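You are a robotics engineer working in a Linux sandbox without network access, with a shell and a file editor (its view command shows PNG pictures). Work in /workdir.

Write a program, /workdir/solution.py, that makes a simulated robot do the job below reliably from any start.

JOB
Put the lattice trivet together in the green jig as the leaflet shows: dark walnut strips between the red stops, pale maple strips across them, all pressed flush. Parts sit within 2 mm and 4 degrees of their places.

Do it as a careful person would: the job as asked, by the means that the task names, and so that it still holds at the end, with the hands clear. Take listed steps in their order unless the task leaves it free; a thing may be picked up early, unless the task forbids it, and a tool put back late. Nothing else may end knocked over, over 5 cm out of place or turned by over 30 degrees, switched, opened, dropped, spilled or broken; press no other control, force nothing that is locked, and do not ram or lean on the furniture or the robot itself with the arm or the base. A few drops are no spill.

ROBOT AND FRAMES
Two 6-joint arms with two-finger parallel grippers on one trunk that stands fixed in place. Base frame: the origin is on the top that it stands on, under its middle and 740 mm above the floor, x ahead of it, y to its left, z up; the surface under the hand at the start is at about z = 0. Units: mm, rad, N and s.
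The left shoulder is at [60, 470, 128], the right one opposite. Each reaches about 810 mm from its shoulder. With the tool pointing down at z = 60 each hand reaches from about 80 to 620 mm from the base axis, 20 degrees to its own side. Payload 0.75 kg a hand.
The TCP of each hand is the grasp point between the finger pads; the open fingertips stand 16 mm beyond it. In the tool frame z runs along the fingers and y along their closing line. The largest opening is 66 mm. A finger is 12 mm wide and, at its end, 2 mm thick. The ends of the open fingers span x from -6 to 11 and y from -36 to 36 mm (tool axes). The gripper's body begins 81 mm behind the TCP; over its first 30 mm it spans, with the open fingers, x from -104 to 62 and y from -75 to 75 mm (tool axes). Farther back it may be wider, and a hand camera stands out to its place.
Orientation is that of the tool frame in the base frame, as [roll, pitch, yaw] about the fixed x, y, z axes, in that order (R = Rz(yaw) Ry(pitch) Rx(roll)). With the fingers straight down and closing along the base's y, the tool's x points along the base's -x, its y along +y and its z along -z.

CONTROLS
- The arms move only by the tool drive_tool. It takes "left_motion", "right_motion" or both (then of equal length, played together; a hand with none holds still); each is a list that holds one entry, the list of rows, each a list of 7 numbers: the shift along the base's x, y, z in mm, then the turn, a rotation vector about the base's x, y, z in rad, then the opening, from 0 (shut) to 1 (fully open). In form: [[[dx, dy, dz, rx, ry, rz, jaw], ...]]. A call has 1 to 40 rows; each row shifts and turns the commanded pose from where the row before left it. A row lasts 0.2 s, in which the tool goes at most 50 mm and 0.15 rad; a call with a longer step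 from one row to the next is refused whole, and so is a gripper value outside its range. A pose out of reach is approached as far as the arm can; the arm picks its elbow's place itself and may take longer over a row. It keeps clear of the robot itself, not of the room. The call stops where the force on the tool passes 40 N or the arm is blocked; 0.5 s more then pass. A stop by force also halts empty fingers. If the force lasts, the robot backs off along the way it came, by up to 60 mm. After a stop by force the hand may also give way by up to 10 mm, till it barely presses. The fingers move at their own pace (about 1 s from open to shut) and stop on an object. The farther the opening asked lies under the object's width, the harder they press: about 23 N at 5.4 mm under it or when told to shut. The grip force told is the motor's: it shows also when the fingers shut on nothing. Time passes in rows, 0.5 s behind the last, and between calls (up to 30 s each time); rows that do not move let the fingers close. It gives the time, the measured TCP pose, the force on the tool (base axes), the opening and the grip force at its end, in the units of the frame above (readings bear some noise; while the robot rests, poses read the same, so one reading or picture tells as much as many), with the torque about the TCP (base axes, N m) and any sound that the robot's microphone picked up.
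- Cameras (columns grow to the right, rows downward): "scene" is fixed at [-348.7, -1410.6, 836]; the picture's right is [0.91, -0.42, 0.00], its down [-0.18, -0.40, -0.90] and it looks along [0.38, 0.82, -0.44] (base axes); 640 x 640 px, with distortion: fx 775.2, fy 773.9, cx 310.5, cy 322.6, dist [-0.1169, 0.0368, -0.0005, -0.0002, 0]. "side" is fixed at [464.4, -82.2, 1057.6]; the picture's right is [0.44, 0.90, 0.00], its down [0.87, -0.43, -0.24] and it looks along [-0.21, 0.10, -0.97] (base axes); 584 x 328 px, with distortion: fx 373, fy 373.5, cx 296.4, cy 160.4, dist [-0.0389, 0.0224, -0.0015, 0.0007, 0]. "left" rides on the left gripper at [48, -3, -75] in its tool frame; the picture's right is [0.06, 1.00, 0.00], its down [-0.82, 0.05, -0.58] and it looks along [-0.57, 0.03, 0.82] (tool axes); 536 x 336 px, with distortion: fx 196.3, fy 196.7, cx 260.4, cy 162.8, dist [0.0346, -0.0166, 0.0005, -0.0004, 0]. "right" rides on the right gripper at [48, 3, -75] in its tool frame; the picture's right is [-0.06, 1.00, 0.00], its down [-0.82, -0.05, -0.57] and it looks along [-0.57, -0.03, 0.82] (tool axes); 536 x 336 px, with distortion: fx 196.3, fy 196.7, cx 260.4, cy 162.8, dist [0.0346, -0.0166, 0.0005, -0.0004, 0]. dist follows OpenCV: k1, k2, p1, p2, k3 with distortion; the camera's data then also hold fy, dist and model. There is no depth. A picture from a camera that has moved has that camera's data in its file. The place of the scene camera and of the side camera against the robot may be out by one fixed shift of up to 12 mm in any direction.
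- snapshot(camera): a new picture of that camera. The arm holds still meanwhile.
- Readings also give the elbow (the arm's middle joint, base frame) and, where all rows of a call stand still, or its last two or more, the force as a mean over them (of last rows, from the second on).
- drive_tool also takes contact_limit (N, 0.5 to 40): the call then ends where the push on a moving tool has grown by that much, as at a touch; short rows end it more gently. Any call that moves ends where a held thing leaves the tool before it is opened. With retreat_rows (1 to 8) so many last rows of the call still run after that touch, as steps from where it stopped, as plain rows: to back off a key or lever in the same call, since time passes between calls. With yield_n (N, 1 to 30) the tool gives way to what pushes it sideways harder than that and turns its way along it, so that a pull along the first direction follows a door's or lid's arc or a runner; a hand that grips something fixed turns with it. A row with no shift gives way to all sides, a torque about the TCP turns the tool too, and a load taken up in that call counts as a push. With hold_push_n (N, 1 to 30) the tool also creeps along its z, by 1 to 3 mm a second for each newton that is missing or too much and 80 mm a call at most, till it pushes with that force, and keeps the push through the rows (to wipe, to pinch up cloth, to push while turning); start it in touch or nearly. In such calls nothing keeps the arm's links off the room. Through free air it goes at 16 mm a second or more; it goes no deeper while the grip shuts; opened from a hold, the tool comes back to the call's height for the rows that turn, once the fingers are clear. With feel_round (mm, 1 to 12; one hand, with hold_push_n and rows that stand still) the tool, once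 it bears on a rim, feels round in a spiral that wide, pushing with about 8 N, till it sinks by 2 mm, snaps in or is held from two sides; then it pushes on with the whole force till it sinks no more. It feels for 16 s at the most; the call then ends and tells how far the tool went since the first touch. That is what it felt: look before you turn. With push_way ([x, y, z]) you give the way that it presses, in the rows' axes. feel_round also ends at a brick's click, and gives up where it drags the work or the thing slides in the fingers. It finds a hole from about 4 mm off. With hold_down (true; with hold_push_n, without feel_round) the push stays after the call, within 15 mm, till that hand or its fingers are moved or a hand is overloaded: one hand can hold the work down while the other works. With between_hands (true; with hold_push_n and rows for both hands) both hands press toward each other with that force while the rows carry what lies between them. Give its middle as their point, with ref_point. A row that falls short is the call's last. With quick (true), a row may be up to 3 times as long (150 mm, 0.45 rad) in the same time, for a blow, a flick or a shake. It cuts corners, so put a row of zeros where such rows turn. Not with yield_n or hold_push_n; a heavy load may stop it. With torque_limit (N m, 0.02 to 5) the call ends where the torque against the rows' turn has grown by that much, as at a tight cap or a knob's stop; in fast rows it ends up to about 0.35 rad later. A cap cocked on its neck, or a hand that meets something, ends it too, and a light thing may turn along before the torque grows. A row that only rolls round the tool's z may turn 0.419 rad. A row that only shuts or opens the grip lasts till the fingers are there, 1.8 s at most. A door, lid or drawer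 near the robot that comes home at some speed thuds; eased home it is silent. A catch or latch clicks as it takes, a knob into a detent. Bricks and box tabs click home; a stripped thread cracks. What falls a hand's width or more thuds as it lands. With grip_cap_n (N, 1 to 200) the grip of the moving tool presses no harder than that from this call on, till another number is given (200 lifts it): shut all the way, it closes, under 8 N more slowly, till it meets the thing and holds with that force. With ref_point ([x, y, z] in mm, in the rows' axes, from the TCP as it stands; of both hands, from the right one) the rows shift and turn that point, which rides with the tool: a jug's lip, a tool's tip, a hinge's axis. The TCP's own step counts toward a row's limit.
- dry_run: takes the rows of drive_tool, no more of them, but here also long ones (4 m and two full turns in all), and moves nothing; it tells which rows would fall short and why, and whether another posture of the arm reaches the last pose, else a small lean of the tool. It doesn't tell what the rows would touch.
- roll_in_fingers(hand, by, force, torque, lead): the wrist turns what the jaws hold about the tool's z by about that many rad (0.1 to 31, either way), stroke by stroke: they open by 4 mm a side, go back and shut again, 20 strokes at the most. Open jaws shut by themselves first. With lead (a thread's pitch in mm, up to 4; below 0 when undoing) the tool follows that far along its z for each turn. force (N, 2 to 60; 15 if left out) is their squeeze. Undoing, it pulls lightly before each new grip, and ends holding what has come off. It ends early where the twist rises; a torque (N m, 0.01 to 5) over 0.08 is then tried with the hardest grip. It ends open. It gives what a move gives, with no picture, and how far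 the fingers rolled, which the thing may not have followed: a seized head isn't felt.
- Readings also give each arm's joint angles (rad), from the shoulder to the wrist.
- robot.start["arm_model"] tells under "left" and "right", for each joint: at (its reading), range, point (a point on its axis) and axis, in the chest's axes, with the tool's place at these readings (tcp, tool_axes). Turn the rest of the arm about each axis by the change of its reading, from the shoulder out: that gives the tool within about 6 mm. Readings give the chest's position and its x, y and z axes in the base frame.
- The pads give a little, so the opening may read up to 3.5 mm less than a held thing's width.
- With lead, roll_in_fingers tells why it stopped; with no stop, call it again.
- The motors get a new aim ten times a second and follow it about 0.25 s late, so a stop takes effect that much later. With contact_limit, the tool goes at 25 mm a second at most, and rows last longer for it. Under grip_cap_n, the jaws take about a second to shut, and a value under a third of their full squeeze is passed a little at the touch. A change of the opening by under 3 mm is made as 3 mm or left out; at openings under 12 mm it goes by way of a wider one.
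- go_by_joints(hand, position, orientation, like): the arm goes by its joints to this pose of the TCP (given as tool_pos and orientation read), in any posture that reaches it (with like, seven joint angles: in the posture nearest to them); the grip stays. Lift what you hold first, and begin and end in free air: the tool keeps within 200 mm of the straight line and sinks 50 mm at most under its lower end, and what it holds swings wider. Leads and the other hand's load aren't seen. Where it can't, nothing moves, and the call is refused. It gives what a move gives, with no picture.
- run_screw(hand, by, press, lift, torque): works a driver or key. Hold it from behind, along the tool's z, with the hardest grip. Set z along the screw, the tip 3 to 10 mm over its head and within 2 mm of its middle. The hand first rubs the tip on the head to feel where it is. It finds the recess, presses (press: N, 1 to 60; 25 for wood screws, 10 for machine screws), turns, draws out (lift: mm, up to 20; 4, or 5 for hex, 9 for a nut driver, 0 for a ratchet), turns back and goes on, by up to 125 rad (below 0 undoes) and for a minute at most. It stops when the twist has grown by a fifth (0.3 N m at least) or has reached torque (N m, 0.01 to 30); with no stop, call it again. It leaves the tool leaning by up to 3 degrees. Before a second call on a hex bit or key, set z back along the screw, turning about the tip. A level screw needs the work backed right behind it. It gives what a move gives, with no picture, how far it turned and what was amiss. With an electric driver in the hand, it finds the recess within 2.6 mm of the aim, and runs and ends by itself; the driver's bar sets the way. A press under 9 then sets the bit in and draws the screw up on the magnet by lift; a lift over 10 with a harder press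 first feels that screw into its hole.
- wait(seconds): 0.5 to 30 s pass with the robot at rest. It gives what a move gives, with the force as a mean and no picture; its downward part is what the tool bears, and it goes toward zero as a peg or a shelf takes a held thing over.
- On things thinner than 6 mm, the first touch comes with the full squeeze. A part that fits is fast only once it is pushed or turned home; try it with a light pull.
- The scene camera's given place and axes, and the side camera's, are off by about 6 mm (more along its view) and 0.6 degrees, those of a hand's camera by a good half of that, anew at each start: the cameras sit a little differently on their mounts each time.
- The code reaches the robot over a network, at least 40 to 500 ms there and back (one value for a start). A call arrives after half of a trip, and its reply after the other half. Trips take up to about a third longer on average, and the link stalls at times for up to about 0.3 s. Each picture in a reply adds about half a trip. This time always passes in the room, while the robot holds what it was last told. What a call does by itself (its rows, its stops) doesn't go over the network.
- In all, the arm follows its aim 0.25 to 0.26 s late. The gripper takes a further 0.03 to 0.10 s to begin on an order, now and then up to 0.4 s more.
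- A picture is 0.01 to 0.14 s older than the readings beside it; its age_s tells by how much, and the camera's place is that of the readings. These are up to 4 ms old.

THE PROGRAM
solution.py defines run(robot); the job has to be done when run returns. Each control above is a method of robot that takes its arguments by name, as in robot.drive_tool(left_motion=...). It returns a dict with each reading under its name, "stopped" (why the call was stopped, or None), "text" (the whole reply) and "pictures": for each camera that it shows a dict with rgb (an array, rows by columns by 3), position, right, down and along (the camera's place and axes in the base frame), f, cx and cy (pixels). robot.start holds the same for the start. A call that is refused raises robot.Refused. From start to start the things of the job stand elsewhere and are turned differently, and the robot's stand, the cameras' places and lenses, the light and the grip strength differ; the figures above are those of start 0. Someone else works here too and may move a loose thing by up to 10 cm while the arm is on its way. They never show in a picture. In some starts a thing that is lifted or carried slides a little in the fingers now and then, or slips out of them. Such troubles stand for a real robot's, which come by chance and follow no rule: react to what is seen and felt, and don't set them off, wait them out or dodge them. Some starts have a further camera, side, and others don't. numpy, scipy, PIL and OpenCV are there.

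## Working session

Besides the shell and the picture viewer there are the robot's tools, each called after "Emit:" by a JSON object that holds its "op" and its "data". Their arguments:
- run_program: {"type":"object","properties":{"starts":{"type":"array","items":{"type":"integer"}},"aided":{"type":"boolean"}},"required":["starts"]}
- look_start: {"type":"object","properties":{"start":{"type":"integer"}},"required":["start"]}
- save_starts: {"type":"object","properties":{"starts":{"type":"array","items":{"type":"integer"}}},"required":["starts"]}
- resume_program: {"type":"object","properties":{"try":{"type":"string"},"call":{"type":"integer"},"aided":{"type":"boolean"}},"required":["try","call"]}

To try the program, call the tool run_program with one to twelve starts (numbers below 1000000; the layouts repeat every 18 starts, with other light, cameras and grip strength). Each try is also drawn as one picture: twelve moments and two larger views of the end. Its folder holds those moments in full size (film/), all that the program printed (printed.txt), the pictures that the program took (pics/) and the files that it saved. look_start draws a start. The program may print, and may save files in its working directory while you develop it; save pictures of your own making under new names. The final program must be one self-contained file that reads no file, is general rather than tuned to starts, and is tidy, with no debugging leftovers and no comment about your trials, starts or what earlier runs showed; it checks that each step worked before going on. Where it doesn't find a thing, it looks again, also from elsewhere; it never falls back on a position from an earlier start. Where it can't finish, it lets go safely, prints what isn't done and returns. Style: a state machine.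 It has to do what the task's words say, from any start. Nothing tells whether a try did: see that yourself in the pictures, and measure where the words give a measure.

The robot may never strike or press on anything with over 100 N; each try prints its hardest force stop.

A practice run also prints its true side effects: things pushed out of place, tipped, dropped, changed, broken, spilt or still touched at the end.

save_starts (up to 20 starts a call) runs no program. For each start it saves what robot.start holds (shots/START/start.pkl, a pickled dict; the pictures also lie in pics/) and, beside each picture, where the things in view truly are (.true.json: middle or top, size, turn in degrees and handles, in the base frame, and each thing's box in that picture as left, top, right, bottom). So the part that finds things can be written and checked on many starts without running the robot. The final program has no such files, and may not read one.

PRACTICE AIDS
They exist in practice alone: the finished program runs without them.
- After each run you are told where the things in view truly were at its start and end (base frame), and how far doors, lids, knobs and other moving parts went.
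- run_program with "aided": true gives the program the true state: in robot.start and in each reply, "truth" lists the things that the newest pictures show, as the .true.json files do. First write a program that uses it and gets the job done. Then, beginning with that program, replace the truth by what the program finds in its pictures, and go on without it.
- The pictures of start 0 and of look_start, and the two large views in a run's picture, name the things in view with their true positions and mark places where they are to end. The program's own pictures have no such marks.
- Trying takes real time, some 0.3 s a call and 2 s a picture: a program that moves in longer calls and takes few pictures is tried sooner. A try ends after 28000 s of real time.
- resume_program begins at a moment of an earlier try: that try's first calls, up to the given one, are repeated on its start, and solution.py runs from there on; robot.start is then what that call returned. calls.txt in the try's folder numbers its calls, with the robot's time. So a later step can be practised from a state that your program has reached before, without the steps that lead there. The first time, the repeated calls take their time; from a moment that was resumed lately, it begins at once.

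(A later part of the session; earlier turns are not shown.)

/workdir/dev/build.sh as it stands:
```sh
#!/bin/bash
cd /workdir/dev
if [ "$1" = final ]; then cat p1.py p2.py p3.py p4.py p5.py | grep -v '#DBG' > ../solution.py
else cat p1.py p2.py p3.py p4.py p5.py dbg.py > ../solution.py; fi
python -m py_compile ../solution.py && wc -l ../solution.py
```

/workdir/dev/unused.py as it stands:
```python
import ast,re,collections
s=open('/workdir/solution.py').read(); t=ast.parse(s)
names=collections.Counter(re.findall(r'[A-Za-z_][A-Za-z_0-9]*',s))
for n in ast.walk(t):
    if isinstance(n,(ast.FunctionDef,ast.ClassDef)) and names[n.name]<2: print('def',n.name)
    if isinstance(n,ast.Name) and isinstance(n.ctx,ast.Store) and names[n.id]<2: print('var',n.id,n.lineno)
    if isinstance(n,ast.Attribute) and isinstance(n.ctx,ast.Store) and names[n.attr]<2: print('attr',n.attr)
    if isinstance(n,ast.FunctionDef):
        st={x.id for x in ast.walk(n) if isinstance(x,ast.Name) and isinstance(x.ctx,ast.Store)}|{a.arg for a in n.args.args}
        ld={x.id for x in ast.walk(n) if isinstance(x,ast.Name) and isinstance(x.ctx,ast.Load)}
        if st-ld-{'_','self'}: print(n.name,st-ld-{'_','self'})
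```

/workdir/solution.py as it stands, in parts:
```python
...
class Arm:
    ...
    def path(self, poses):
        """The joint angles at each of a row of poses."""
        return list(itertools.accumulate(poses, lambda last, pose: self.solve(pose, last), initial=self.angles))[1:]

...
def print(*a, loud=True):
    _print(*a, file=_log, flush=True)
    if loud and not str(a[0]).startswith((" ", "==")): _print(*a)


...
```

```bash
cd /workdir; dev/build.sh final; awk 'length>120' solution.py; grep -n -i -E "DBG|DEBUG|open\(|pickle" solution.py; python dev/unused.py; mkdir -p dev/v49; cp dev/p?.py solution.py dev/v49/; md5sum solution.py; cat > dev/verify.py <<'E'
# usage: verify.py RUNPREFIX...  checks the end positions noted with each try
import sys,glob,re,os
for d in sorted(sum((glob.glob(f'/workdir/runs/{p}_*') for p in sys.argv[1:]),[])):
    print(os.path.basename(d), os.listdir(d)[:8]); break
E
python dev/verify.py 048; ls runs/039_start413
```

```text
1892 ../solution.py
1625:    def reopen(self, slot, strip):
1830:            return self.reopen(slot, None)
1846:        return self.reopen(slot, max(astray, key=lambda strip: strip.shown * strip.support ** 4, default=None))
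def __str__
def survey
def shove
def seat
def recover
def give_up
def finish
39fbad56bd7aa74075bc424647c0494d  solution.py
048_start412 ['d069slot3-1.pkl', 'd116slot4-2.pkl', 'v100slot4+0.jpg', 'd054held.pkl', 'd064slot3-2.pkl', 'v088held.jpg', 'v038held.jpg', 'd116slot4+0.pkl']
calls.txt
film
film.png
pics
printed.txt
solution.py
```

Emit:
{"op": "run_program", "data": {"starts": [500,501,502,503,504,505,506,507,508,509,510,511]}}

```text
start 500: the program ran to its end; ended at 663 s after 463 calls; force stops 0; side effects: none; picture: runs/049_start500/film.png
truly, at the start (base frame, mm): long walnut strip middle [195.0, 92.0, 9.0], turned 2.0 degrees; long walnut strip middle [342.0, 182.0, 9.0], turned -3.0 degrees; long walnut strip middle [289.0, 221.0, 9.0], turned 0.0 degrees; short walnut strip middle [222.0, 137.0, 9.0], turned -8.0 degrees; short walnut strip middle [250.0, 300.0, 9.0], turned 162.0 degrees; long maple strip middle [311.0, -228.0, 9.0], turned 0.0 degrees; long maple strip middle [232.0, -335.0, 9.0], turned -1.0 degrees; long maple strip middle [328.0, -403.0, 9.0], turned -2.0 degrees; short maple strip middle [317.0, -300.0, 9.0], turned 3.0 degrees; short maple strip middle [231.0, -520.0, 9.0], turned 77.0 degrees; leaflet middle [563.0, -172.0, 133.0], turned -89.0 degrees; buffing cloth middle [340.0, 465.0, 21.0], its own corners [[351.0, 462.0, 1.0], [363.0, 539.0, 1.0], [266.0, 479.0, 1.0], [305.0, 345.0, 10.0]], 19% lying open
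truly, at the end (base frame, mm): long walnut strip middle [363.0, -70.0, 21.0], turned -90.0 degrees; long walnut strip middle [321.0, -70.0, 21.0], turned -90.0 degrees; long walnut strip middle [279.0, -70.0, 21.0], turned -90.0 degrees; short walnut strip middle [237.0, -70.0, 21.0], turned -90.0 degrees; short walnut strip middle [405.0, -70.0, 21.0], turned 90.0 degrees; long maple strip middle [321.0, -112.0, 21.0], turned 0.0 degrees; long maple strip middle [321.0, -28.0, 21.0], turned -180.0 degrees; long maple strip middle [321.0, -70.0, 21.0], turned 0.0 degrees; short maple strip middle [321.0, -154.0, 21.0], turned 0.0 degrees; short maple strip middle [321.0, 14.0, 21.0], turned -180.0 degrees; buffing cloth middle [340.0, 465.0, 21.0], its own corners [[351.0, 462.0, 1.0], [363.0, 539.0, 1.0], [266.0, 479.0, 1.0], [305.0, 345.0, 10.0]], 19% lying open; leaflet middle [563.0, -172.0, 133.0], turned -89.0 degrees; tread board middle [196.0, -786.0, 9.0], turned 0.0 degrees; cork rubbing block middle [466.0, 810.0, 25.0], turned -70.0 degrees
GRIP: the arm fell short of its aim
The strip no longer lies as it did.
All ten strips lie flush in their places.

start 501: the program ran to its end; ended at 719 s after 473 calls; force stops 0; side effects: none; picture: runs/049_start501/film.png
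truly, at the start (base frame, mm): long walnut strip middle [189.0, 81.0, 9.0], turned 5.0 degrees; long walnut strip middle [234.0, 191.0, 9.0], turned 0.0 degrees; long walnut strip middle [219.0, 229.0, 9.0], turned 2.0 degrees; short walnut strip middle [278.0, 126.0, 9.0], turned 2.0 degrees; short walnut strip middle [300.0, 295.0, 9.0], turned 32.0 degrees; long maple strip middle [206.0, -222.0, 9.0], turned -2.0 degrees; long maple strip middle [175.0, -317.0, 9.0], turned -2.0 degrees; long maple strip middle [260.0, -355.0, 9.0], turned 0.0 degrees; short maple strip middle [326.0, -268.0, 9.0], turned 7.0 degrees; short maple strip middle [246.0, -446.0, 9.0], turned -114.0 degrees; leaflet middle [530.0, -94.0, 133.0], turned -90.0 degrees; buffing cloth middle [290.0, 465.0, 21.0], its own corners [[301.0, 462.0, 1.0], [313.0, 539.0, 1.0], [216.0, 479.0, 1.0], [255.0, 345.0, 10.0]], 19% lying open
truly, at the end (base frame, mm): long walnut strip middle [313.0, -70.0, 21.0], turned -90.0 degrees; long walnut strip middle [229.0, -70.0, 21.0], turned -90.0 degrees; long walnut strip middle [271.0, -70.0, 21.0], turned -90.0 degrees; short walnut strip middle [187.0, -70.0, 21.0], turned -90.0 degrees; short walnut strip middle [355.0, -70.0, 21.0], turned -90.0 degrees; long maple strip middle [271.0, -112.0, 21.0], turned 0.0 degrees; long maple strip middle [271.0, -28.0, 21.0], turned -180.0 degrees; long maple strip middle [271.0, -70.0, 21.0], turned 0.0 degrees; short maple strip middle [271.0, -154.0, 21.0], turned 0.0 degrees; short maple strip middle [270.0, 14.0, 21.0], turned -180.0 degrees; buffing cloth middle [290.0, 465.0, 21.0], its own corners [[301.0, 462.0, 1.0], [313.0, 539.0, 1.0], [216.0, 479.0, 1.0], [255.0, 345.0, 10.0]], 19% lying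 open; tread board middle [146.0, -786.0, 9.0], turned 0.0 degrees; cork rubbing block middle [416.0, 810.0, 25.0], turned -70.0 degrees; leaflet middle [530.0, -94.0, 133.0], turned -90.0 degrees
The strip has shifted in the fingers.
All ten strips lie flush in their places.

start 502: the program ran to its end; ended at 1380 s after 703 calls; force stops 0; side effects: none; picture: runs/049_start502/film.png
truly, at the start (base frame, mm): long walnut strip middle [317.0, 37.0, 9.0], turned 8.0 degrees; long walnut strip middle [380.0, 133.0, 9.0], turned 3.0 degrees; long walnut strip middle [355.0, 185.0, 9.0], turned -3.0 degrees; short walnut strip middle [292.0, 87.0, 9.0], turned 2.0 degrees; short walnut strip middle [284.0, 255.0, 9.0], turned 15.0 degrees; long maple strip middle [348.0, -288.0, 9.0], turned 1.0 degrees; long maple strip middle [475.0, -381.0, 9.0], turned 2.0 degrees; long maple strip middle [348.0, -434.0, 9.0], turned 11.0 degrees; short maple strip middle [303.0, -336.0, 9.0], turned -2.0 degrees; short maple strip middle [486.0, -545.0, 9.0], turned 7.0 degrees; leaflet middle [623.0, -54.0, 133.0], turned -92.0 degrees; buffing cloth middle [390.0, 415.0, 21.0], its own corners [[401.0, 412.0, 1.0], [413.0, 489.0, 1.0], [316.0, 429.0, 1.0], [355.0, 295.0, 10.0]], 19% lying open
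truly, at the end (base frame, mm): long walnut strip middle [329.0, -120.0, 21.0], turned 90.0 degrees; long walnut strip middle [371.0, -120.0, 21.0], turned -90.0 degrees; long walnut strip middle [413.0, -120.0, 21.0], turned -90.0 degrees; short walnut strip middle [287.0, -120.0, 21.0], turned -90.0 degrees; short walnut strip middle [455.0, -120.0, 21.0], turned -90.0 degrees; long maple strip middle [371.0, -162.0, 21.0], turned 0.0 degrees; long maple strip middle [371.0, -78.0, 21.0], turned 0.0 degrees; long maple strip middle [371.0, -120.0, 21.0], turned 0.0 degrees; short maple strip middle [371.0, -204.0, 21.0], turned 0.0 degrees; short maple strip middle [370.0, -36.0, 21.0], turned 0.0 degrees; buffing cloth middle [390.0, 415.0, 21.0], its own corners [[401.0, 412.0, 1.0], [413.0, 489.0, 1.0], [316.0, 429.0, 1.0], [355.0, 295.0, 10.0]], 19% lying open; cork rubbing block middle [516.0, 760.0, 25.0], turned -70.0 degrees; tread board middle [246.0, -836.0, 9.0], turned 0.0 degrees
CARRY: stopped in row 8 (left hand): the held thing left the tool; the commanded pose is now the measured one
The strip no longer lies as it did.
CARRY: stopped in row 7 (right hand): the held thing left the tool; the commanded pose is now the measured one
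A fallen strip has been tipped over.
CARRY: stopped in row 5 (right hand): the held thing left the tool; the commanded pose is now the measured one
All ten strips lie flush in their places.

start 503: the program ran to its end; ended at 674 s after 485 calls; force stops 0; side effects: none; picture: runs/049_start503/film.png
truly, at the start (base frame, mm): long walnut strip middle [290.0, 150.0, 9.0], turned -5.0 degrees; long walnut strip middle [261.0, 229.0, 9.0], turned -3.0 degrees; long walnut strip middle [241.0, 275.0, 9.0], turned -6.0 degrees; short walnut strip middle [250.0, 191.0, 9.0], turned -1.0 degrees; short walnut strip middle [173.0, 376.0, 9.0], turned 7.0 degrees; long maple strip middle [250.0, -184.0, 9.0], turned 5.0 degrees; long maple strip middle [223.0, -268.0, 9.0], turned -1.0 degrees; long maple strip middle [268.0, -326.0, 9.0], turned -4.0 degrees; short maple strip middle [224.0, -226.0, 9.0], turned -1.0 degrees; short maple strip middle [295.0, -433.0, 9.0], turned 125.0 degrees; leaflet middle [520.0, -13.0, 133.0], turned -86.0 degrees; buffing cloth middle [290.0, 515.0, 21.0], its own corners [[301.0, 512.0, 1.0], [313.0, 589.0, 1.0], [216.0, 529.0, 1.0], [255.0, 395.0, 10.0]], 19% lying open
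truly, at the end (base frame, mm): long walnut strip middle [313.0, -20.0, 21.0], turned -90.0 degrees; long walnut strip middle [271.0, -20.0, 21.0], turned -90.0 degrees; long walnut strip middle [229.0, -20.0, 21.0], turned -90.0 degrees; short walnut strip middle [187.0, -20.0, 21.0], turned -90.0 degrees; short walnut strip middle [355.0, -20.0, 21.0], turned -90.0 degrees; long maple strip middle [271.0, -62.0, 21.0], turned 0.0 degrees; long maple strip middle [271.0, -20.0, 21.0], turned 0.0 degrees; long maple strip middle [270.0, 22.0, 21.0], turned 0.0 degrees; short maple strip middle [271.0, -104.0, 21.0], turned 0.0 degrees; short maple strip middle [271.0, 64.0, 21.0], turned 180.0 degrees; buffing cloth middle [290.0, 515.0, 21.0], its own corners [[301.0, 512.0, 1.0], [313.0, 589.0, 1.0], [216.0, 529.0, 1.0], [255.0, 395.0, 10.0]], 19% lying open; tread board middle [146.0, -736.0, 9.0], turned 0.0 degrees
CARRY: stopped in row 12 (left hand): the held thing left the tool; the commanded pose is now the measured one
All ten strips lie flush in their places.

start 504: the program ran to its end; ended at 894 s after 507 calls; force stops 0; side effects: none; picture: runs/049_start504/film.png
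truly, at the start (base frame, mm): long walnut strip middle [330.0, 139.0, 9.0], turned 0.0 degrees; long walnut strip middle [330.0, 231.0, 9.0], turned 5.0 degrees; long walnut strip middle [351.0, 292.0, 9.0], turned -1.0 degrees; short walnut strip middle [324.0, 174.0, 9.0], turned -3.0 degrees; short walnut strip middle [355.0, 354.0, 9.0], turned -9.0 degrees; long maple strip middle [328.0, -174.0, 9.0], turned 1.0 degrees; long maple strip middle [368.0, -265.0, 9.0], turned 5.0 degrees; long maple strip middle [314.0, -329.0, 9.0], turned 2.0 degrees; short maple strip middle [250.0, -223.0, 9.0], turned 180.0 degrees; short maple strip middle [253.0, -429.0, 9.0], turned 129.0 degrees; leaflet middle [616.0, 21.0, 133.0], turned -86.0 degrees; buffing cloth middle [390.0, 515.0, 21.0], its own corners [[401.0, 512.0, 1.0], [413.0, 589.0, 1.0], [317.0, 529.0, 1.0], [355.0, 395.0, 10.0]], 19% lying open
truly, at the end (base frame, mm): long walnut strip middle [413.0, -20.0, 21.0], turned -90.0 degrees; long walnut strip middle [329.0, -20.0, 21.0], turned -90.0 degrees; long walnut strip middle [371.0, -20.0, 21.0], turned -90.0 degrees; short walnut strip middle [287.0, -20.0, 21.0], turned -90.0 degrees; short walnut strip middle [455.0, -20.0, 21.0], turned -90.0 degrees; long maple strip middle [371.0, -62.0, 21.0], turned 0.0 degrees; long maple strip middle [371.0, -20.0, 21.0], turned 0.0 degrees; long maple strip middle [371.0, 22.0, 21.0], turned -180.0 degrees; short maple strip middle [371.0, -104.0, 21.0], turned -180.0 degrees; short maple strip middle [370.0, 65.0, 21.0], turned 0.0 degrees; buffing cloth middle [390.0, 515.0, 21.0], its own corners [[401.0, 512.0, 1.0], [413.0, 589.0, 1.0], [317.0, 529.0, 1.0], [355.0, 395.0, 10.0]], 19% lying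 open; tread board middle [246.0, -736.0, 9.0], turned -1.0 degrees
The long maple strip in row +1 does not go in.
All ten strips lie flush in their places.

start 505: the program ran to its end; ended at 699 s after 481 calls; force stops 0; side effects: none; picture: runs/049_start505/film.png
truly, at the start (base frame, mm): long walnut strip middle [412.0, 144.0, 9.0], turned 1.0 degrees; long walnut strip middle [402.0, 230.0, 9.0], turned 2.0 degrees; long walnut strip middle [338.0, 289.0, 9.0], turned -2.0 degrees; short walnut strip middle [324.0, 179.0, 9.0], turned -2.0 degrees; short walnut strip middle [428.0, 343.0, 9.0], turned 11.0 degrees; long maple strip middle [231.0, -164.0, 9.0], turned -10.0 degrees; long maple strip middle [371.0, -288.0, 9.0], turned 0.0 degrees; long maple strip middle [359.0, -321.0, 9.0], turned 0.0 degrees; short maple strip middle [427.0, -186.0, 9.0], turned -11.0 degrees; short maple strip middle [269.0, -394.0, 9.0], turned 4.0 degrees; leaflet middle [631.0, -2.0, 133.0], turned -89.0 degrees; buffing cloth middle [390.0, 515.0, 21.0], its own corners [[401.0, 512.0, 1.0], [413.0, 589.0, 1.0], [316.0, 529.0, 1.0], [355.0, 395.0, 10.0]], 19% lying open
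truly, at the end (base frame, mm): long walnut strip middle [413.0, -19.0, 21.0], turned -90.0 degrees; long walnut strip middle [371.0, -19.0, 21.0], turned -90.0 degrees; long walnut strip middle [329.0, -19.0, 21.0], turned -90.0 degrees; short walnut strip middle [287.0, -20.0, 21.0], turned -90.0 degrees; short walnut strip middle [455.0, -20.0, 21.0], turned -90.0 degrees; long maple strip middle [371.0, -20.0, 21.0], turned 0.0 degrees; long maple strip middle [371.0, -62.0, 21.0], turned 0.0 degrees; long maple strip middle [371.0, 22.0, 21.0], turned 0.0 degrees; short maple strip middle [371.0, -104.0, 21.0], turned 0.0 degrees; short maple strip middle [371.0, 65.0, 21.0], turned 180.0 degrees; buffing cloth middle [390.0, 515.0, 21.0], its own corners [[401.0, 512.0, 1.0], [413.0, 589.0, 1.0], [316.0, 529.0, 1.0], [355.0, 395.0, 10.0]], 19% lying open; tread board middle [246.0, -736.0, 9.0], turned 0.0 degrees
All ten strips lie flush in their places.

start 506: the program ran to its end; ended at 1223 s after 814 calls; force stops 0; side effects: none; picture: runs/049_start506/film.png
truly, at the start (base frame, mm): long walnut strip middle [188.0, 138.0, 9.0], turned 10.0 degrees; long walnut strip middle [276.0, 240.0, 9.0], turned -5.0 degrees; long walnut strip middle [226.0, 282.0, 9.0], turned -1.0 degrees; short walnut strip middle [212.0, 198.0, 9.0], turned 1.0 degrees; short walnut strip middle [304.0, 324.0, 9.0], turned 11.0 degrees; long maple strip middle [143.0, -183.0, 9.0], turned -10.0 degrees; long maple strip middle [267.0, -279.0, 9.0], turned 0.0 degrees; long maple strip middle [208.0, -340.0, 9.0], turned 0.0 degrees; short maple strip middle [175.0, -237.0, 9.0], turned -6.0 degrees; short maple strip middle [340.0, -470.0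, 9.0], turned -120.0 degrees; leaflet middle [517.0, 42.0, 133.0], turned -86.0 degrees; buffing cloth middle [290.0, 515.0, 21.0], its own corners [[301.0, 512.0, 1.0], [313.0, 589.0, 1.0], [217.0, 529.0, 1.0], [255.0, 395.0, 10.0]], 19% lying open
truly, at the end (base frame, mm): long walnut strip middle [313.0, -20.0, 21.0], turned -90.0 degrees; long walnut strip middle [271.0, -20.0, 21.0], turned -90.0 degrees; long walnut strip middle [229.0, -20.0, 21.0], turned -90.0 degrees; short walnut strip middle [355.0, -20.0, 21.0], turned -90.0 degrees; short walnut strip middle [187.0, -20.0, 21.0], turned -90.0 degrees; long maple strip middle [271.0, -62.0, 21.0], turned 0.0 degrees; long maple strip middle [271.0, -20.0, 21.0], turned 0.0 degrees; long maple strip middle [271.0, 22.0, 21.0], turned 180.0 degrees; short maple strip middle [271.0, -104.0, 21.0], turned 0.0 degrees; short maple strip middle [271.0, 64.0, 21.0], turned 180.0 degrees; buffing cloth middle [290.0, 515.0, 21.0], its own corners [[301.0, 512.0, 1.0], [313.0, 589.0, 1.0], [217.0, 529.0, 1.0], [255.0, 395.0, 10.0]], 19% lying open; tread board middle [146.0, -736.0, 9.0], turned -1.0 degrees
No strip for the next slot is in sight and in reach.
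The long maple strip in row -1 does not go in.
The short walnut strip in row -2 is not in its place.
The fingers did not close on the strip as they should.
The short walnut strip in row -2 is not in its place.
The long maple strip in row -1 does not go in.
All ten strips lie flush in their places.

start 507: the program ran to its end; ended at 677 s after 492 calls; force stops 0; side effects: none; picture: runs/049_start507/film.png
truly, at the start (base frame, mm): long walnut strip middle [366.0, 39.0, 9.0], turned 0.0 degrees; long walnut strip middle [403.0, 137.0, 9.0], turned -1.0 degrees; long walnut strip middle [333.0, 191.0, 9.0], turned 3.0 degrees; short walnut strip middle [393.0, 89.0, 9.0], turned -6.0 degrees; short walnut strip middle [478.0, 258.0, 9.0], turned -1.0 degrees; long maple strip middle [301.0, -275.0, 9.0], turned -11.0 degrees; long maple strip middle [344.0, -386.0, 9.0], turned -2.0 degrees; long maple strip middle [407.0, -451.0, 9.0], turned -12.0 degrees; short maple strip middle [302.0, -347.0, 9.0], turned 2.0 degrees; short maple strip middle [417.0, -584.0, 9.0], turned -143.0 degrees; leaflet middle [622.0, -125.0, 133.0], turned -90.0 degrees; buffing cloth middle [390.0, 415.0, 21.0], its own corners [[401.0, 412.0, 1.0], [413.0, 489.0, 1.0], [317.0, 429.0, 1.0], [355.0, 295.0, 10.0]], 19% lying open
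truly, at the end (base frame, mm): long walnut strip middle [371.0, -120.0, 21.0], turned 90.0 degrees; long walnut strip middle [413.0, -120.0, 21.0], turned -90.0 degrees; long walnut strip middle [329.0, -120.0, 21.0], turned -90.0 degrees; short walnut strip middle [287.0, -120.0, 21.0], turned -90.0 degrees; short walnut strip middle [455.0, -120.0, 21.0], turned -90.0 degrees; long maple strip middle [371.0, -162.0, 21.0], turned 0.0 degrees; long maple strip middle [371.0, -120.0, 21.0], turned 0.0 degrees; long maple strip middle [371.0, -78.0, 21.0], turned 0.0 degrees; short maple strip middle [371.0, -204.0, 21.0], turned 0.0 degrees; short maple strip middle [371.0, -36.0, 21.0], turned -180.0 degrees; buffing cloth middle [390.0, 415.0, 21.0], its own corners [[401.0, 412.0, 1.0], [413.0, 489.0, 1.0], [317.0, 429.0, 1.0], [355.0, 295.0, 10.0]], 19% lying open; cork rubbing block middle [516.0, 760.0, 25.0], turned -70.0 degrees; tread board middle [246.0, -836.0, 9.0], turned -1.0 degrees
All ten strips lie flush in their places.

start 508: the program ran to its end; ended at 656 s after 464 calls; force stops 0; side effects: none; picture: runs/049_start508/film.png
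truly, at the start (base frame, mm): long walnut strip middle [321.0, -7.0, 9.0], turned 6.0 degrees; long walnut strip middle [352.0, 98.0, 9.0], turned -2.0 degrees; long walnut strip middle [359.0, 131.0, 9.0], turned 0.0 degrees; short walnut strip middle [392.0, 34.0, 9.0], turned 0.0 degrees; short walnut strip middle [245.0, 170.0, 9.0], turned -3.0 degrees; long maple strip middle [308.0, -328.0, 9.0], turned -11.0 degrees; long maple strip middle [394.0, -433.0, 9.0], turned 1.0 degrees; long maple strip middle [391.0, -493.0, 9.0], turned 13.0 degrees; short maple strip middle [392.0, -384.0, 9.0], turned -5.0 degrees; short maple strip middle [363.0, -616.0, 9.0], turned -5.0 degrees; leaflet middle [619.0, -159.0, 133.0], turned -94.0 degrees; buffing cloth middle [390.0, 365.0, 21.0], its own corners [[401.0, 362.0, 1.0], [413.0, 439.0, 1.0], [316.0, 379.0, 1.0], [355.0, 245.0, 10.0]], 19% lying open
truly, at the end (base frame, mm): long walnut strip middle [329.0, -170.0, 21.0], turned 90.0 degrees; long walnut strip middle [371.0, -170.0, 21.0], turned 90.0 degrees; long walnut strip middle [413.0, -170.0, 21.0], turned 90.0 degrees; short walnut strip middle [287.0, -170.0, 21.0], turned 90.0 degrees; short walnut strip middle [455.0, -170.0, 21.0], turned -90.0 degrees; long maple strip middle [371.0, -212.0, 21.0], turned 0.0 degrees; long maple strip middle [371.0, -170.0, 21.0], turned 0.0 degrees; long maple strip middle [371.0, -128.0, 21.0], turned 0.0 degrees; short maple strip middle [371.0, -254.0, 21.0], turned 0.0 degrees; short maple strip middle [371.0, -86.0, 21.0], turned 0.0 degrees; buffing cloth middle [390.0, 365.0, 21.0], its own corners [[401.0, 362.0, 1.0], [413.0, 439.0, 1.0], [316.0, 379.0, 1.0], [355.0, 245.0, 10.0]], 19% lying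 open; cork rubbing block middle [516.0, 710.0, 25.0], turned -70.0 degrees; wax pot middle [341.0, 825.0, 27.0], turned -90.0 degrees; tung oil bottle middle [461.0, 830.0, 47.0], turned -90.0 degrees; leaflet middle [619.0, -159.0, 133.0], turned -94.0 degrees
All ten strips lie flush in their places.

start 509: the program ran to its end; ended at 781 s after 464 calls; force stops 0; side effects: none; picture: runs/049_start509/film.png
truly, at the start (base frame, mm): long walnut strip middle [384.0, 206.0, 9.0], turned 177.0 degrees; long walnut strip middle [360.0, 293.0, 9.0], turned 1.0 degrees; long walnut strip middle [427.0, 348.0, 9.0], turned 0.0 degrees; short walnut strip middle [334.0, 257.0, 9.0], turned -4.0 degrees; short walnut strip middle [433.0, 435.0, 9.0], turned 10.0 degrees; long maple strip middle [367.0, -134.0, 9.0], turned 0.0 degrees; long maple strip middle [381.0, -220.0, 9.0], turned -4.0 degrees; long maple strip middle [348.0, -301.0, 9.0], turned -4.0 degrees; short maple strip middle [457.0, -180.0, 9.0], turned 0.0 degrees; short maple strip middle [363.0, -406.0, 9.0], turned -24.0 degrees; leaflet middle [627.0, 73.0, 133.0], turned -91.0 degrees; buffing cloth middle [390.0, 565.0, 21.0], its own corners [[401.0, 562.0, 1.0], [413.0, 639.0, 1.0], [316.0, 579.0, 1.0], [355.0, 445.0, 10.0]], 19% lying open
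truly, at the end (base frame, mm): long walnut strip middle [329.0, 31.0, 21.0], turned 90.0 degrees; long walnut strip middle [371.0, 31.0, 21.0], turned -90.0 degrees; long walnut strip middle [413.0, 31.0, 21.0], turned -90.0 degrees; short walnut strip middle [287.0, 30.0, 21.0], turned -90.0 degrees; short walnut strip middle [455.0, 30.0, 21.0], turned -90.0 degrees; long maple strip middle [371.0, -12.0, 21.0], turned 0.0 degrees; long maple strip middle [371.0, 30.0, 21.0], turned 0.0 degrees; long maple strip middle [370.0, 72.0, 21.0], turned -180.0 degrees; short maple strip middle [371.0, -54.0, 21.0], turned 0.0 degrees; short maple strip middle [370.0, 115.0, 21.0], turned -180.0 degrees; buffing cloth middle [390.0, 565.0, 21.0], its own corners [[401.0, 562.0, 1.0], [413.0, 639.0, 1.0], [316.0, 579.0, 1.0], [355.0, 445.0, 10.0]], 19% lying open; tread board middle [246.0, -686.0, 9.0], turned 0.0 degrees; leg board middle [301.0, -855.0, 60.0], turned -92.0 degrees
The strip no longer lies as it did.
All ten strips lie flush in their places.

start 510: the program ran to its end; ended at 746 s after 421 calls; force stops 0; side effects: none; picture: runs/049_start510/film.png
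truly, at the start (base frame, mm): long walnut strip middle [260.0, 89.0, 9.0], turned -3.0 degrees; long walnut strip middle [313.0, 190.0, 9.0], turned -4.0 degrees; long walnut strip middle [296.0, 226.0, 9.0], turned 0.0 degrees; short walnut strip middle [236.0, 134.0, 9.0], turned 10.0 degrees; short walnut strip middle [296.0, 286.0, 9.0], turned -13.0 degrees; long maple strip middle [237.0, -245.0, 9.0], turned 0.0 degrees; long maple strip middle [242.0, -330.0, 9.0], turned -6.0 degrees; long maple strip middle [255.0, -380.0, 9.0], turned -2.0 degrees; short maple strip middle [250.0, -281.0, 9.0], turned -1.0 degrees; short maple strip middle [317.0, -426.0, 9.0], turned 14.0 degrees; leaflet middle [529.0, -131.0, 133.0], turned -91.0 degrees; buffing cloth middle [290.0, 465.0, 21.0], its own corners [[301.0, 462.0, 1.0], [313.0, 539.0, 1.0], [217.0, 479.0, 1.0], [255.0, 345.0, 10.0]], 19% lying open
truly, at the end (base frame, mm): long walnut strip middle [313.0, -70.0, 21.0], turned -90.0 degrees; long walnut strip middle [229.0, -70.0, 21.0], turned -90.0 degrees; long walnut strip middle [271.0, -70.0, 21.0], turned -90.0 degrees; short walnut strip middle [187.0, -70.0, 21.0], turned -90.0 degrees; short walnut strip middle [355.0, -70.0, 21.0], turned -90.0 degrees; long maple strip middle [271.0, -112.0, 21.0], turned 0.0 degrees; long maple strip middle [271.0, -70.0, 21.0], turned 0.0 degrees; long maple strip middle [271.0, -28.0, 21.0], turned -180.0 degrees; short maple strip middle [271.0, -154.0, 21.0], turned 0.0 degrees; short maple strip middle [271.0, 14.0, 21.0], turned 0.0 degrees; buffing cloth middle [290.0, 465.0, 21.0], its own corners [[301.0, 462.0, 1.0], [313.0, 539.0, 1.0], [217.0, 479.0, 1.0], [255.0, 345.0, 10.0]], 19%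 lying open; leaflet middle [529.0, -131.0, 133.0], turned -91.0 degrees; tread board middle [146.0, -786.0, 9.0], turned -1.0 degrees; cork rubbing block middle [416.0, 810.0, 25.0], turned -70.0 degrees
CARRY: stopped in row 6 (left hand): the held thing left the tool; the commanded pose is now the measured one
All ten strips lie flush in their places.

start 511: the program ran to its end; ended at 826 s after 497 calls; force stops 0; side effects: none; picture: runs/049_start511/film.png
truly, at the start (base frame, mm): long walnut strip middle [358.0, 201.0, 9.0], turned -4.0 degrees; long walnut strip middle [321.0, 298.0, 9.0], turned -1.0 degrees; long walnut strip middle [360.0, 341.0, 9.0], turned 2.0 degrees; short walnut strip middle [322.0, 261.0, 9.0], turned -1.0 degrees; short walnut strip middle [278.0, 398.0, 9.0], turned -17.0 degrees; long maple strip middle [330.0, -136.0, 9.0], turned 3.0 degrees; long maple strip middle [371.0, -235.0, 9.0], turned 2.0 degrees; long maple strip middle [359.0, -271.0, 9.0], turned 0.0 degrees; short maple strip middle [284.0, -185.0, 9.0], turned 4.0 degrees; short maple strip middle [386.0, -364.0, 9.0], turned -120.0 degrees; leaflet middle [630.0, 20.0, 133.0], turned -89.0 degrees
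truly, at the end (base frame, mm): long walnut strip middle [413.0, 30.0, 21.0], turned -90.0 degrees; long walnut strip middle [329.0, 30.0, 21.0], turned -90.0 degrees; long walnut strip middle [371.0, 30.0, 21.0], turned -90.0 degrees; short walnut strip middle [286.0, 30.0, 21.0], turned -90.0 degrees; short walnut strip middle [455.0, 30.0, 21.0], turned -90.0 degrees; long maple strip middle [371.0, -12.0, 21.0], turned 0.0 degrees; long maple strip middle [371.0, 30.0, 21.0], turned 0.0 degrees; long maple strip middle [371.0, 72.0, 21.0], turned -180.0 degrees; short maple strip middle [371.0, -54.0, 21.0], turned 0.0 degrees; short maple strip middle [371.0, 114.0, 21.0], turned 0.0 degrees; buffing cloth middle [390.0, 565.0, 21.0], its own corners [[401.0, 562.0, 1.0], [413.0, 639.0, 1.0], [316.0, 579.0, 1.0], [355.0, 445.0, 10.0]], 19% lying open; tread board middle [246.0, -686.0, 9.0], turned 0.0 degrees; leg board middle [301.0, -855.0, 60.0], turned -92.0 degrees
The strip no longer lies as it did.
The strip no longer lies as it did.
All ten strips lie flush in their places.
```

```bash
cd /workdir; head -c 1500 runs/049_start506/calls.txt; echo; wc runs/049_start506/calls.txt; ls runs/049_start506/pics | wc -l; ls runs/049_start506/pics | head -6; cat dev/mos.py; grep -n -i -E "far as|short" runs/049_start500/calls.txt | cut -c1-300 | head
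```

```text
1 2.0 s go_by_joints
2 4.6 s go_by_joints
3 4.7 s dry_run
4 8.9 s drive_tool
5 9.0 s snapshot
6 9.5 s dry_run
7 11.9 s drive_tool
8 12.0 s snapshot
9 12.4 s dry_run
10 17.0 s drive_tool
11 17.1 s snapshot
12 17.6 s dry_run
13 20.2 s drive_tool
14 20.2 s snapshot
15 20.7 s dry_run
16 24.7 s drive_tool
17 24.8 s dry_run
18 28.4 s drive_tool
19 28.5 s snapshot
20 29.0 s dry_run
21 31.4 s drive_tool
22 31.5 s snapshot
23 32.0 s dry_run
24 36.5 s drive_tool
25 36.6 s snapshot
26 37.1 s dry_run
27 39.7 s drive_tool
28 39.8 s snapshot
29 40.2 s dry_run
30 43.0 s drive_tool
31 43.1 s snapshot
32 44.6 s dry_run
33 47.0 s drive_tool
34 47.1 s dry_run
35 49.9 s drive_tool
36 50.0 s snapshot
37 52.8 s dry_run
38 57.4 s drive_tool
39 57.4 s snapshot
40 60.0 s dry_run
41 64.5 s drive_tool
42 64.6 s snapshot
43 66.8 s dry_run
44 68.6 s drive_tool
45 68.7 s dry_run
46 73.3 s drive_tool
47 73.4 s snapshot
48 75.5 s dry_run
49 80.1 s drive_tool
50 80.2 s snapshot
51 83.0 s dry_run
52 85.4 s drive_tool
53 85.5 s snapshot
54 86.8 s dry_run
55 89.2 s drive_tool
56 89.2 s snapshot
57 90.2 s dry_run
58 93.6 s drive_tool
59 93.7 s snapshot
60 95.0 s dry_run
61 98.8 s drive_tool
62 98.8 s snapshot
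63 100.6 s dry_run
64 102.4 s drive_tool
65 102.5 s snapshot
66 104.0 s dry_run
67 106.4 s drive_tool
68 106.5 s snapshot
69 108.0 s dry_run
70 111.0 s drive_tool
71 111.0 s snapshot
72 111.9 s dry_run
73 116.5 s drive_tool
74 116.6 s snapshot
75 118.1 s dry_run
76 120.7 s drive_tool
77 120.8 s dry_run
78 1
  814  3256 17955 runs/049_start506/calls.txt
358
000_left.json
000_left.png
000_right.json
000_right.png
000_scene.json
000_scene.png
import cv2,numpy as np,glob,sys
d=sys.argv[1]; ns=sys.argv[2].split(','); per=int(sys.argv[3]) if len(sys.argv)>3 else 3
ims=[]
for n in ns:
    f=[g for g in glob.glob(f'/workdir/runs/{d}/pics/{int(n):03d}_*.png')][0]
    im=np.ascontiguousarray(cv2.imread(f)[::-1,::-1]); cv2.putText(im,n,(5,25),0,0.8,(0,255,255),2); ims.append(im)
ims+=[ims[0]*0]*(-len(ims)%per)
cv2.imwrite('/workdir/tmp/a.png',np.vstack([np.hstack(ims[i:i+per]) for i in range(0,len(ims),per)]))
```

View /workdir/runs/049_start506/film.png

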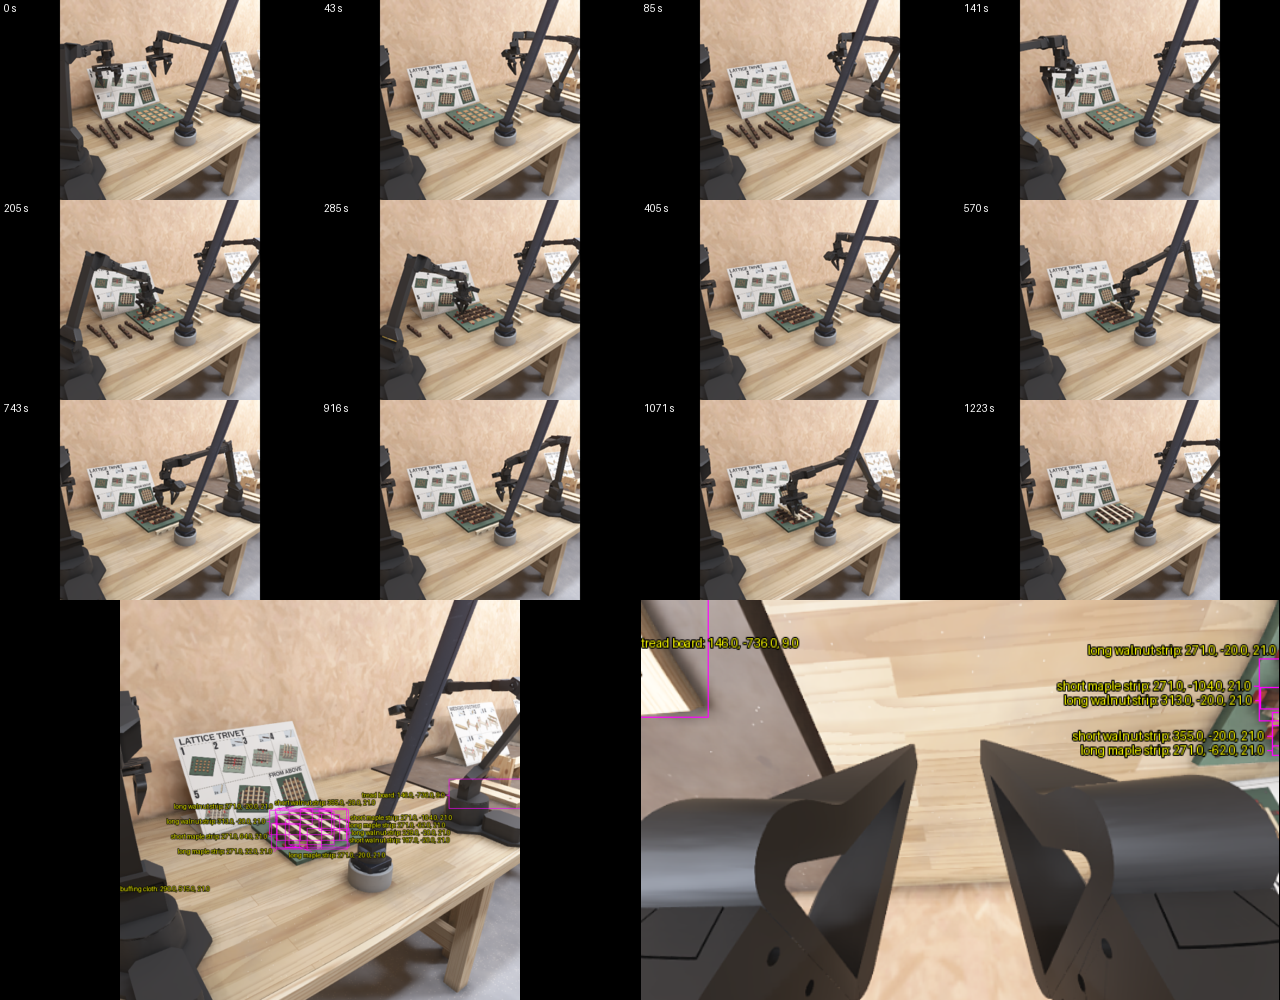

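```bash
cd /workdir; dev/build.sh
```

```text
2044 ../solution.py
```

Emit:
{"op": "run_program", "data": {"starts": [506,504,500], "aided": true}}

```text
start 506: the program ran to its end; ended at 741 s after 521 calls; force stops 0; side effects: none; picture: runs/050_start506/film.png
truly, at the start (base frame, mm): long walnut strip middle [188.0, 138.0, 9.0], turned 10.0 degrees; long walnut strip middle [276.0, 240.0, 9.0], turned -5.0 degrees; long walnut strip middle [226.0, 282.0, 9.0], turned -1.0 degrees; short walnut strip middle [212.0, 198.0, 9.0], turned 1.0 degrees; short walnut strip middle [304.0, 324.0, 9.0], turned 11.0 degrees; long maple strip middle [143.0, -183.0, 9.0], turned -10.0 degrees; long maple strip middle [267.0, -279.0, 9.0], turned 0.0 degrees; long maple strip middle [208.0, -340.0, 9.0], turned 0.0 degrees; short maple strip middle [175.0, -237.0, 9.0], turned -6.0 degrees; short maple strip middle [340.0, -470.0, 9.0], turned -120.0 degrees; leaflet middle [517.0, 42.0, 133.0], turned -86.0 degrees; buffing cloth middle [290.0, 515.0, 21.0], its own corners [[301.0, 512.0, 1.0], [313.0, 589.0, 1.0], [217.0, 529.0, 1.0], [255.0, 395.0, 10.0]], 19% lying open
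truly, at the end (base frame, mm): long walnut strip middle [313.0, -20.0, 21.0], turned -90.0 degrees; long walnut strip middle [271.0, -20.0, 21.0], turned -90.0 degrees; long walnut strip middle [229.0, -20.0, 21.0], turned -90.0 degrees; short walnut strip middle [187.0, -20.0, 21.0], turned -90.0 degrees; short walnut strip middle [355.0, -20.0, 21.0], turned -90.0 degrees; long maple strip middle [271.0, -20.0, 21.0], turned 0.0 degrees; long maple strip middle [271.0, -62.0, 21.0], turned 0.0 degrees; long maple strip middle [271.0, 22.0, 21.0], turned 180.0 degrees; short maple strip middle [271.0, -104.0, 21.0], turned 0.0 degrees; short maple strip middle [270.0, 64.0, 21.0], turned 0.0 degrees; buffing cloth middle [290.0, 515.0, 21.0], its own corners [[301.0, 512.0, 1.0], [313.0, 589.0, 1.0], [217.0, 529.0, 1.0], [255.0, 395.0, 10.0]], 19% lying open; tread board middle [146.0, -736.0, 9.0], turned -1.0 degrees
The strip has shifted in the fingers.
The strip has shifted in the fingers.
All ten strips lie flush in their places.

start 504: the program ran to its end; ended at 761 s after 438 calls; force stops 0; side effects: none; picture: runs/050_start504/film.png
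truly, at the start (base frame, mm): long walnut strip middle [330.0, 139.0, 9.0], turned 0.0 degrees; long walnut strip middle [330.0, 231.0, 9.0], turned 5.0 degrees; long walnut strip middle [351.0, 292.0, 9.0], turned -1.0 degrees; short walnut strip middle [324.0, 174.0, 9.0], turned -3.0 degrees; short walnut strip middle [355.0, 354.0, 9.0], turned -9.0 degrees; long maple strip middle [328.0, -174.0, 9.0], turned 1.0 degrees; long maple strip middle [368.0, -265.0, 9.0], turned 5.0 degrees; long maple strip middle [314.0, -329.0, 9.0], turned 2.0 degrees; short maple strip middle [250.0, -223.0, 9.0], turned 180.0 degrees; short maple strip middle [253.0, -429.0, 9.0], turned 129.0 degrees; leaflet middle [616.0, 21.0, 133.0], turned -86.0 degrees; buffing cloth middle [390.0, 515.0, 21.0], its own corners [[401.0, 512.0, 1.0], [413.0, 589.0, 1.0], [317.0, 529.0, 1.0], [355.0, 395.0, 10.0]], 19% lying open
truly, at the end (base frame, mm): long walnut strip middle [413.0, -20.0, 21.0], turned -90.0 degrees; long walnut strip middle [329.0, -20.0, 21.0], turned -90.0 degrees; long walnut strip middle [371.0, -20.0, 21.0], turned -90.0 degrees; short walnut strip middle [287.0, -20.0, 21.0], turned -90.0 degrees; short walnut strip middle [455.0, -20.0, 21.0], turned -90.0 degrees; long maple strip middle [370.0, -62.0, 21.0], turned 0.0 degrees; long maple strip middle [371.0, -20.0, 21.0], turned 0.0 degrees; long maple strip middle [370.0, 22.0, 21.0], turned 0.0 degrees; short maple strip middle [370.0, -104.0, 21.0], turned 180.0 degrees; short maple strip middle [371.0, 65.0, 21.0], turned 0.0 degrees; buffing cloth middle [390.0, 515.0, 21.0], its own corners [[401.0, 512.0, 1.0], [413.0, 589.0, 1.0], [317.0, 529.0, 1.0], [355.0, 395.0, 10.0]], 19% lying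 open; tread board middle [246.0, -736.0, 9.0], turned -1.0 degrees
All ten strips lie flush in their places.

start 500: the program ran to its end; ended at 658 s after 466 calls; force stops 0; side effects: none; picture: runs/050_start500/film.png
truly, at the start (base frame, mm): long walnut strip middle [195.0, 92.0, 9.0], turned 2.0 degrees; long walnut strip middle [342.0, 182.0, 9.0], turned -3.0 degrees; long walnut strip middle [289.0, 221.0, 9.0], turned 0.0 degrees; short walnut strip middle [222.0, 137.0, 9.0], turned -8.0 degrees; short walnut strip middle [250.0, 300.0, 9.0], turned 162.0 degrees; long maple strip middle [311.0, -228.0, 9.0], turned 0.0 degrees; long maple strip middle [232.0, -335.0, 9.0], turned -1.0 degrees; long maple strip middle [328.0, -403.0, 9.0], turned -2.0 degrees; short maple strip middle [317.0, -300.0, 9.0], turned 3.0 degrees; short maple strip middle [231.0, -520.0, 9.0], turned 77.0 degrees; leaflet middle [563.0, -172.0, 133.0], turned -89.0 degrees; buffing cloth middle [340.0, 465.0, 21.0], its own corners [[351.0, 462.0, 1.0], [363.0, 539.0, 1.0], [266.0, 479.0, 1.0], [305.0, 345.0, 10.0]], 19% lying open
truly, at the end (base frame, mm): long walnut strip middle [363.0, -70.0, 21.0], turned -90.0 degrees; long walnut strip middle [321.0, -70.0, 21.0], turned -90.0 degrees; long walnut strip middle [279.0, -70.0, 21.0], turned -90.0 degrees; short walnut strip middle [237.0, -70.0, 21.0], turned -90.0 degrees; short walnut strip middle [405.0, -70.0, 21.0], turned 90.0 degrees; long maple strip middle [321.0, -112.0, 21.0], turned 0.0 degrees; long maple strip middle [321.0, -28.0, 21.0], turned 180.0 degrees; long maple strip middle [321.0, -70.0, 21.0], turned 0.0 degrees; short maple strip middle [321.0, -154.0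, 21.0], turned 0.0 degrees; short maple strip middle [321.0, 14.0, 21.0], turned -180.0 degrees; buffing cloth middle [340.0, 465.0, 21.0], its own corners [[351.0, 462.0, 1.0], [363.0, 539.0, 1.0], [266.0, 479.0, 1.0], [305.0, 345.0, 10.0]], 19% lying open; leaflet middle [563.0, -172.0, 133.0], turned -89.0 degrees; tread board middle [196.0, -786.0, 9.0], turned 0.0 degrees; cork rubbing block middle [466.0, 810.0, 25.0], turned -70.0 degrees
GRIP: the arm fell short of its aim
All ten strips lie flush in their places.
```

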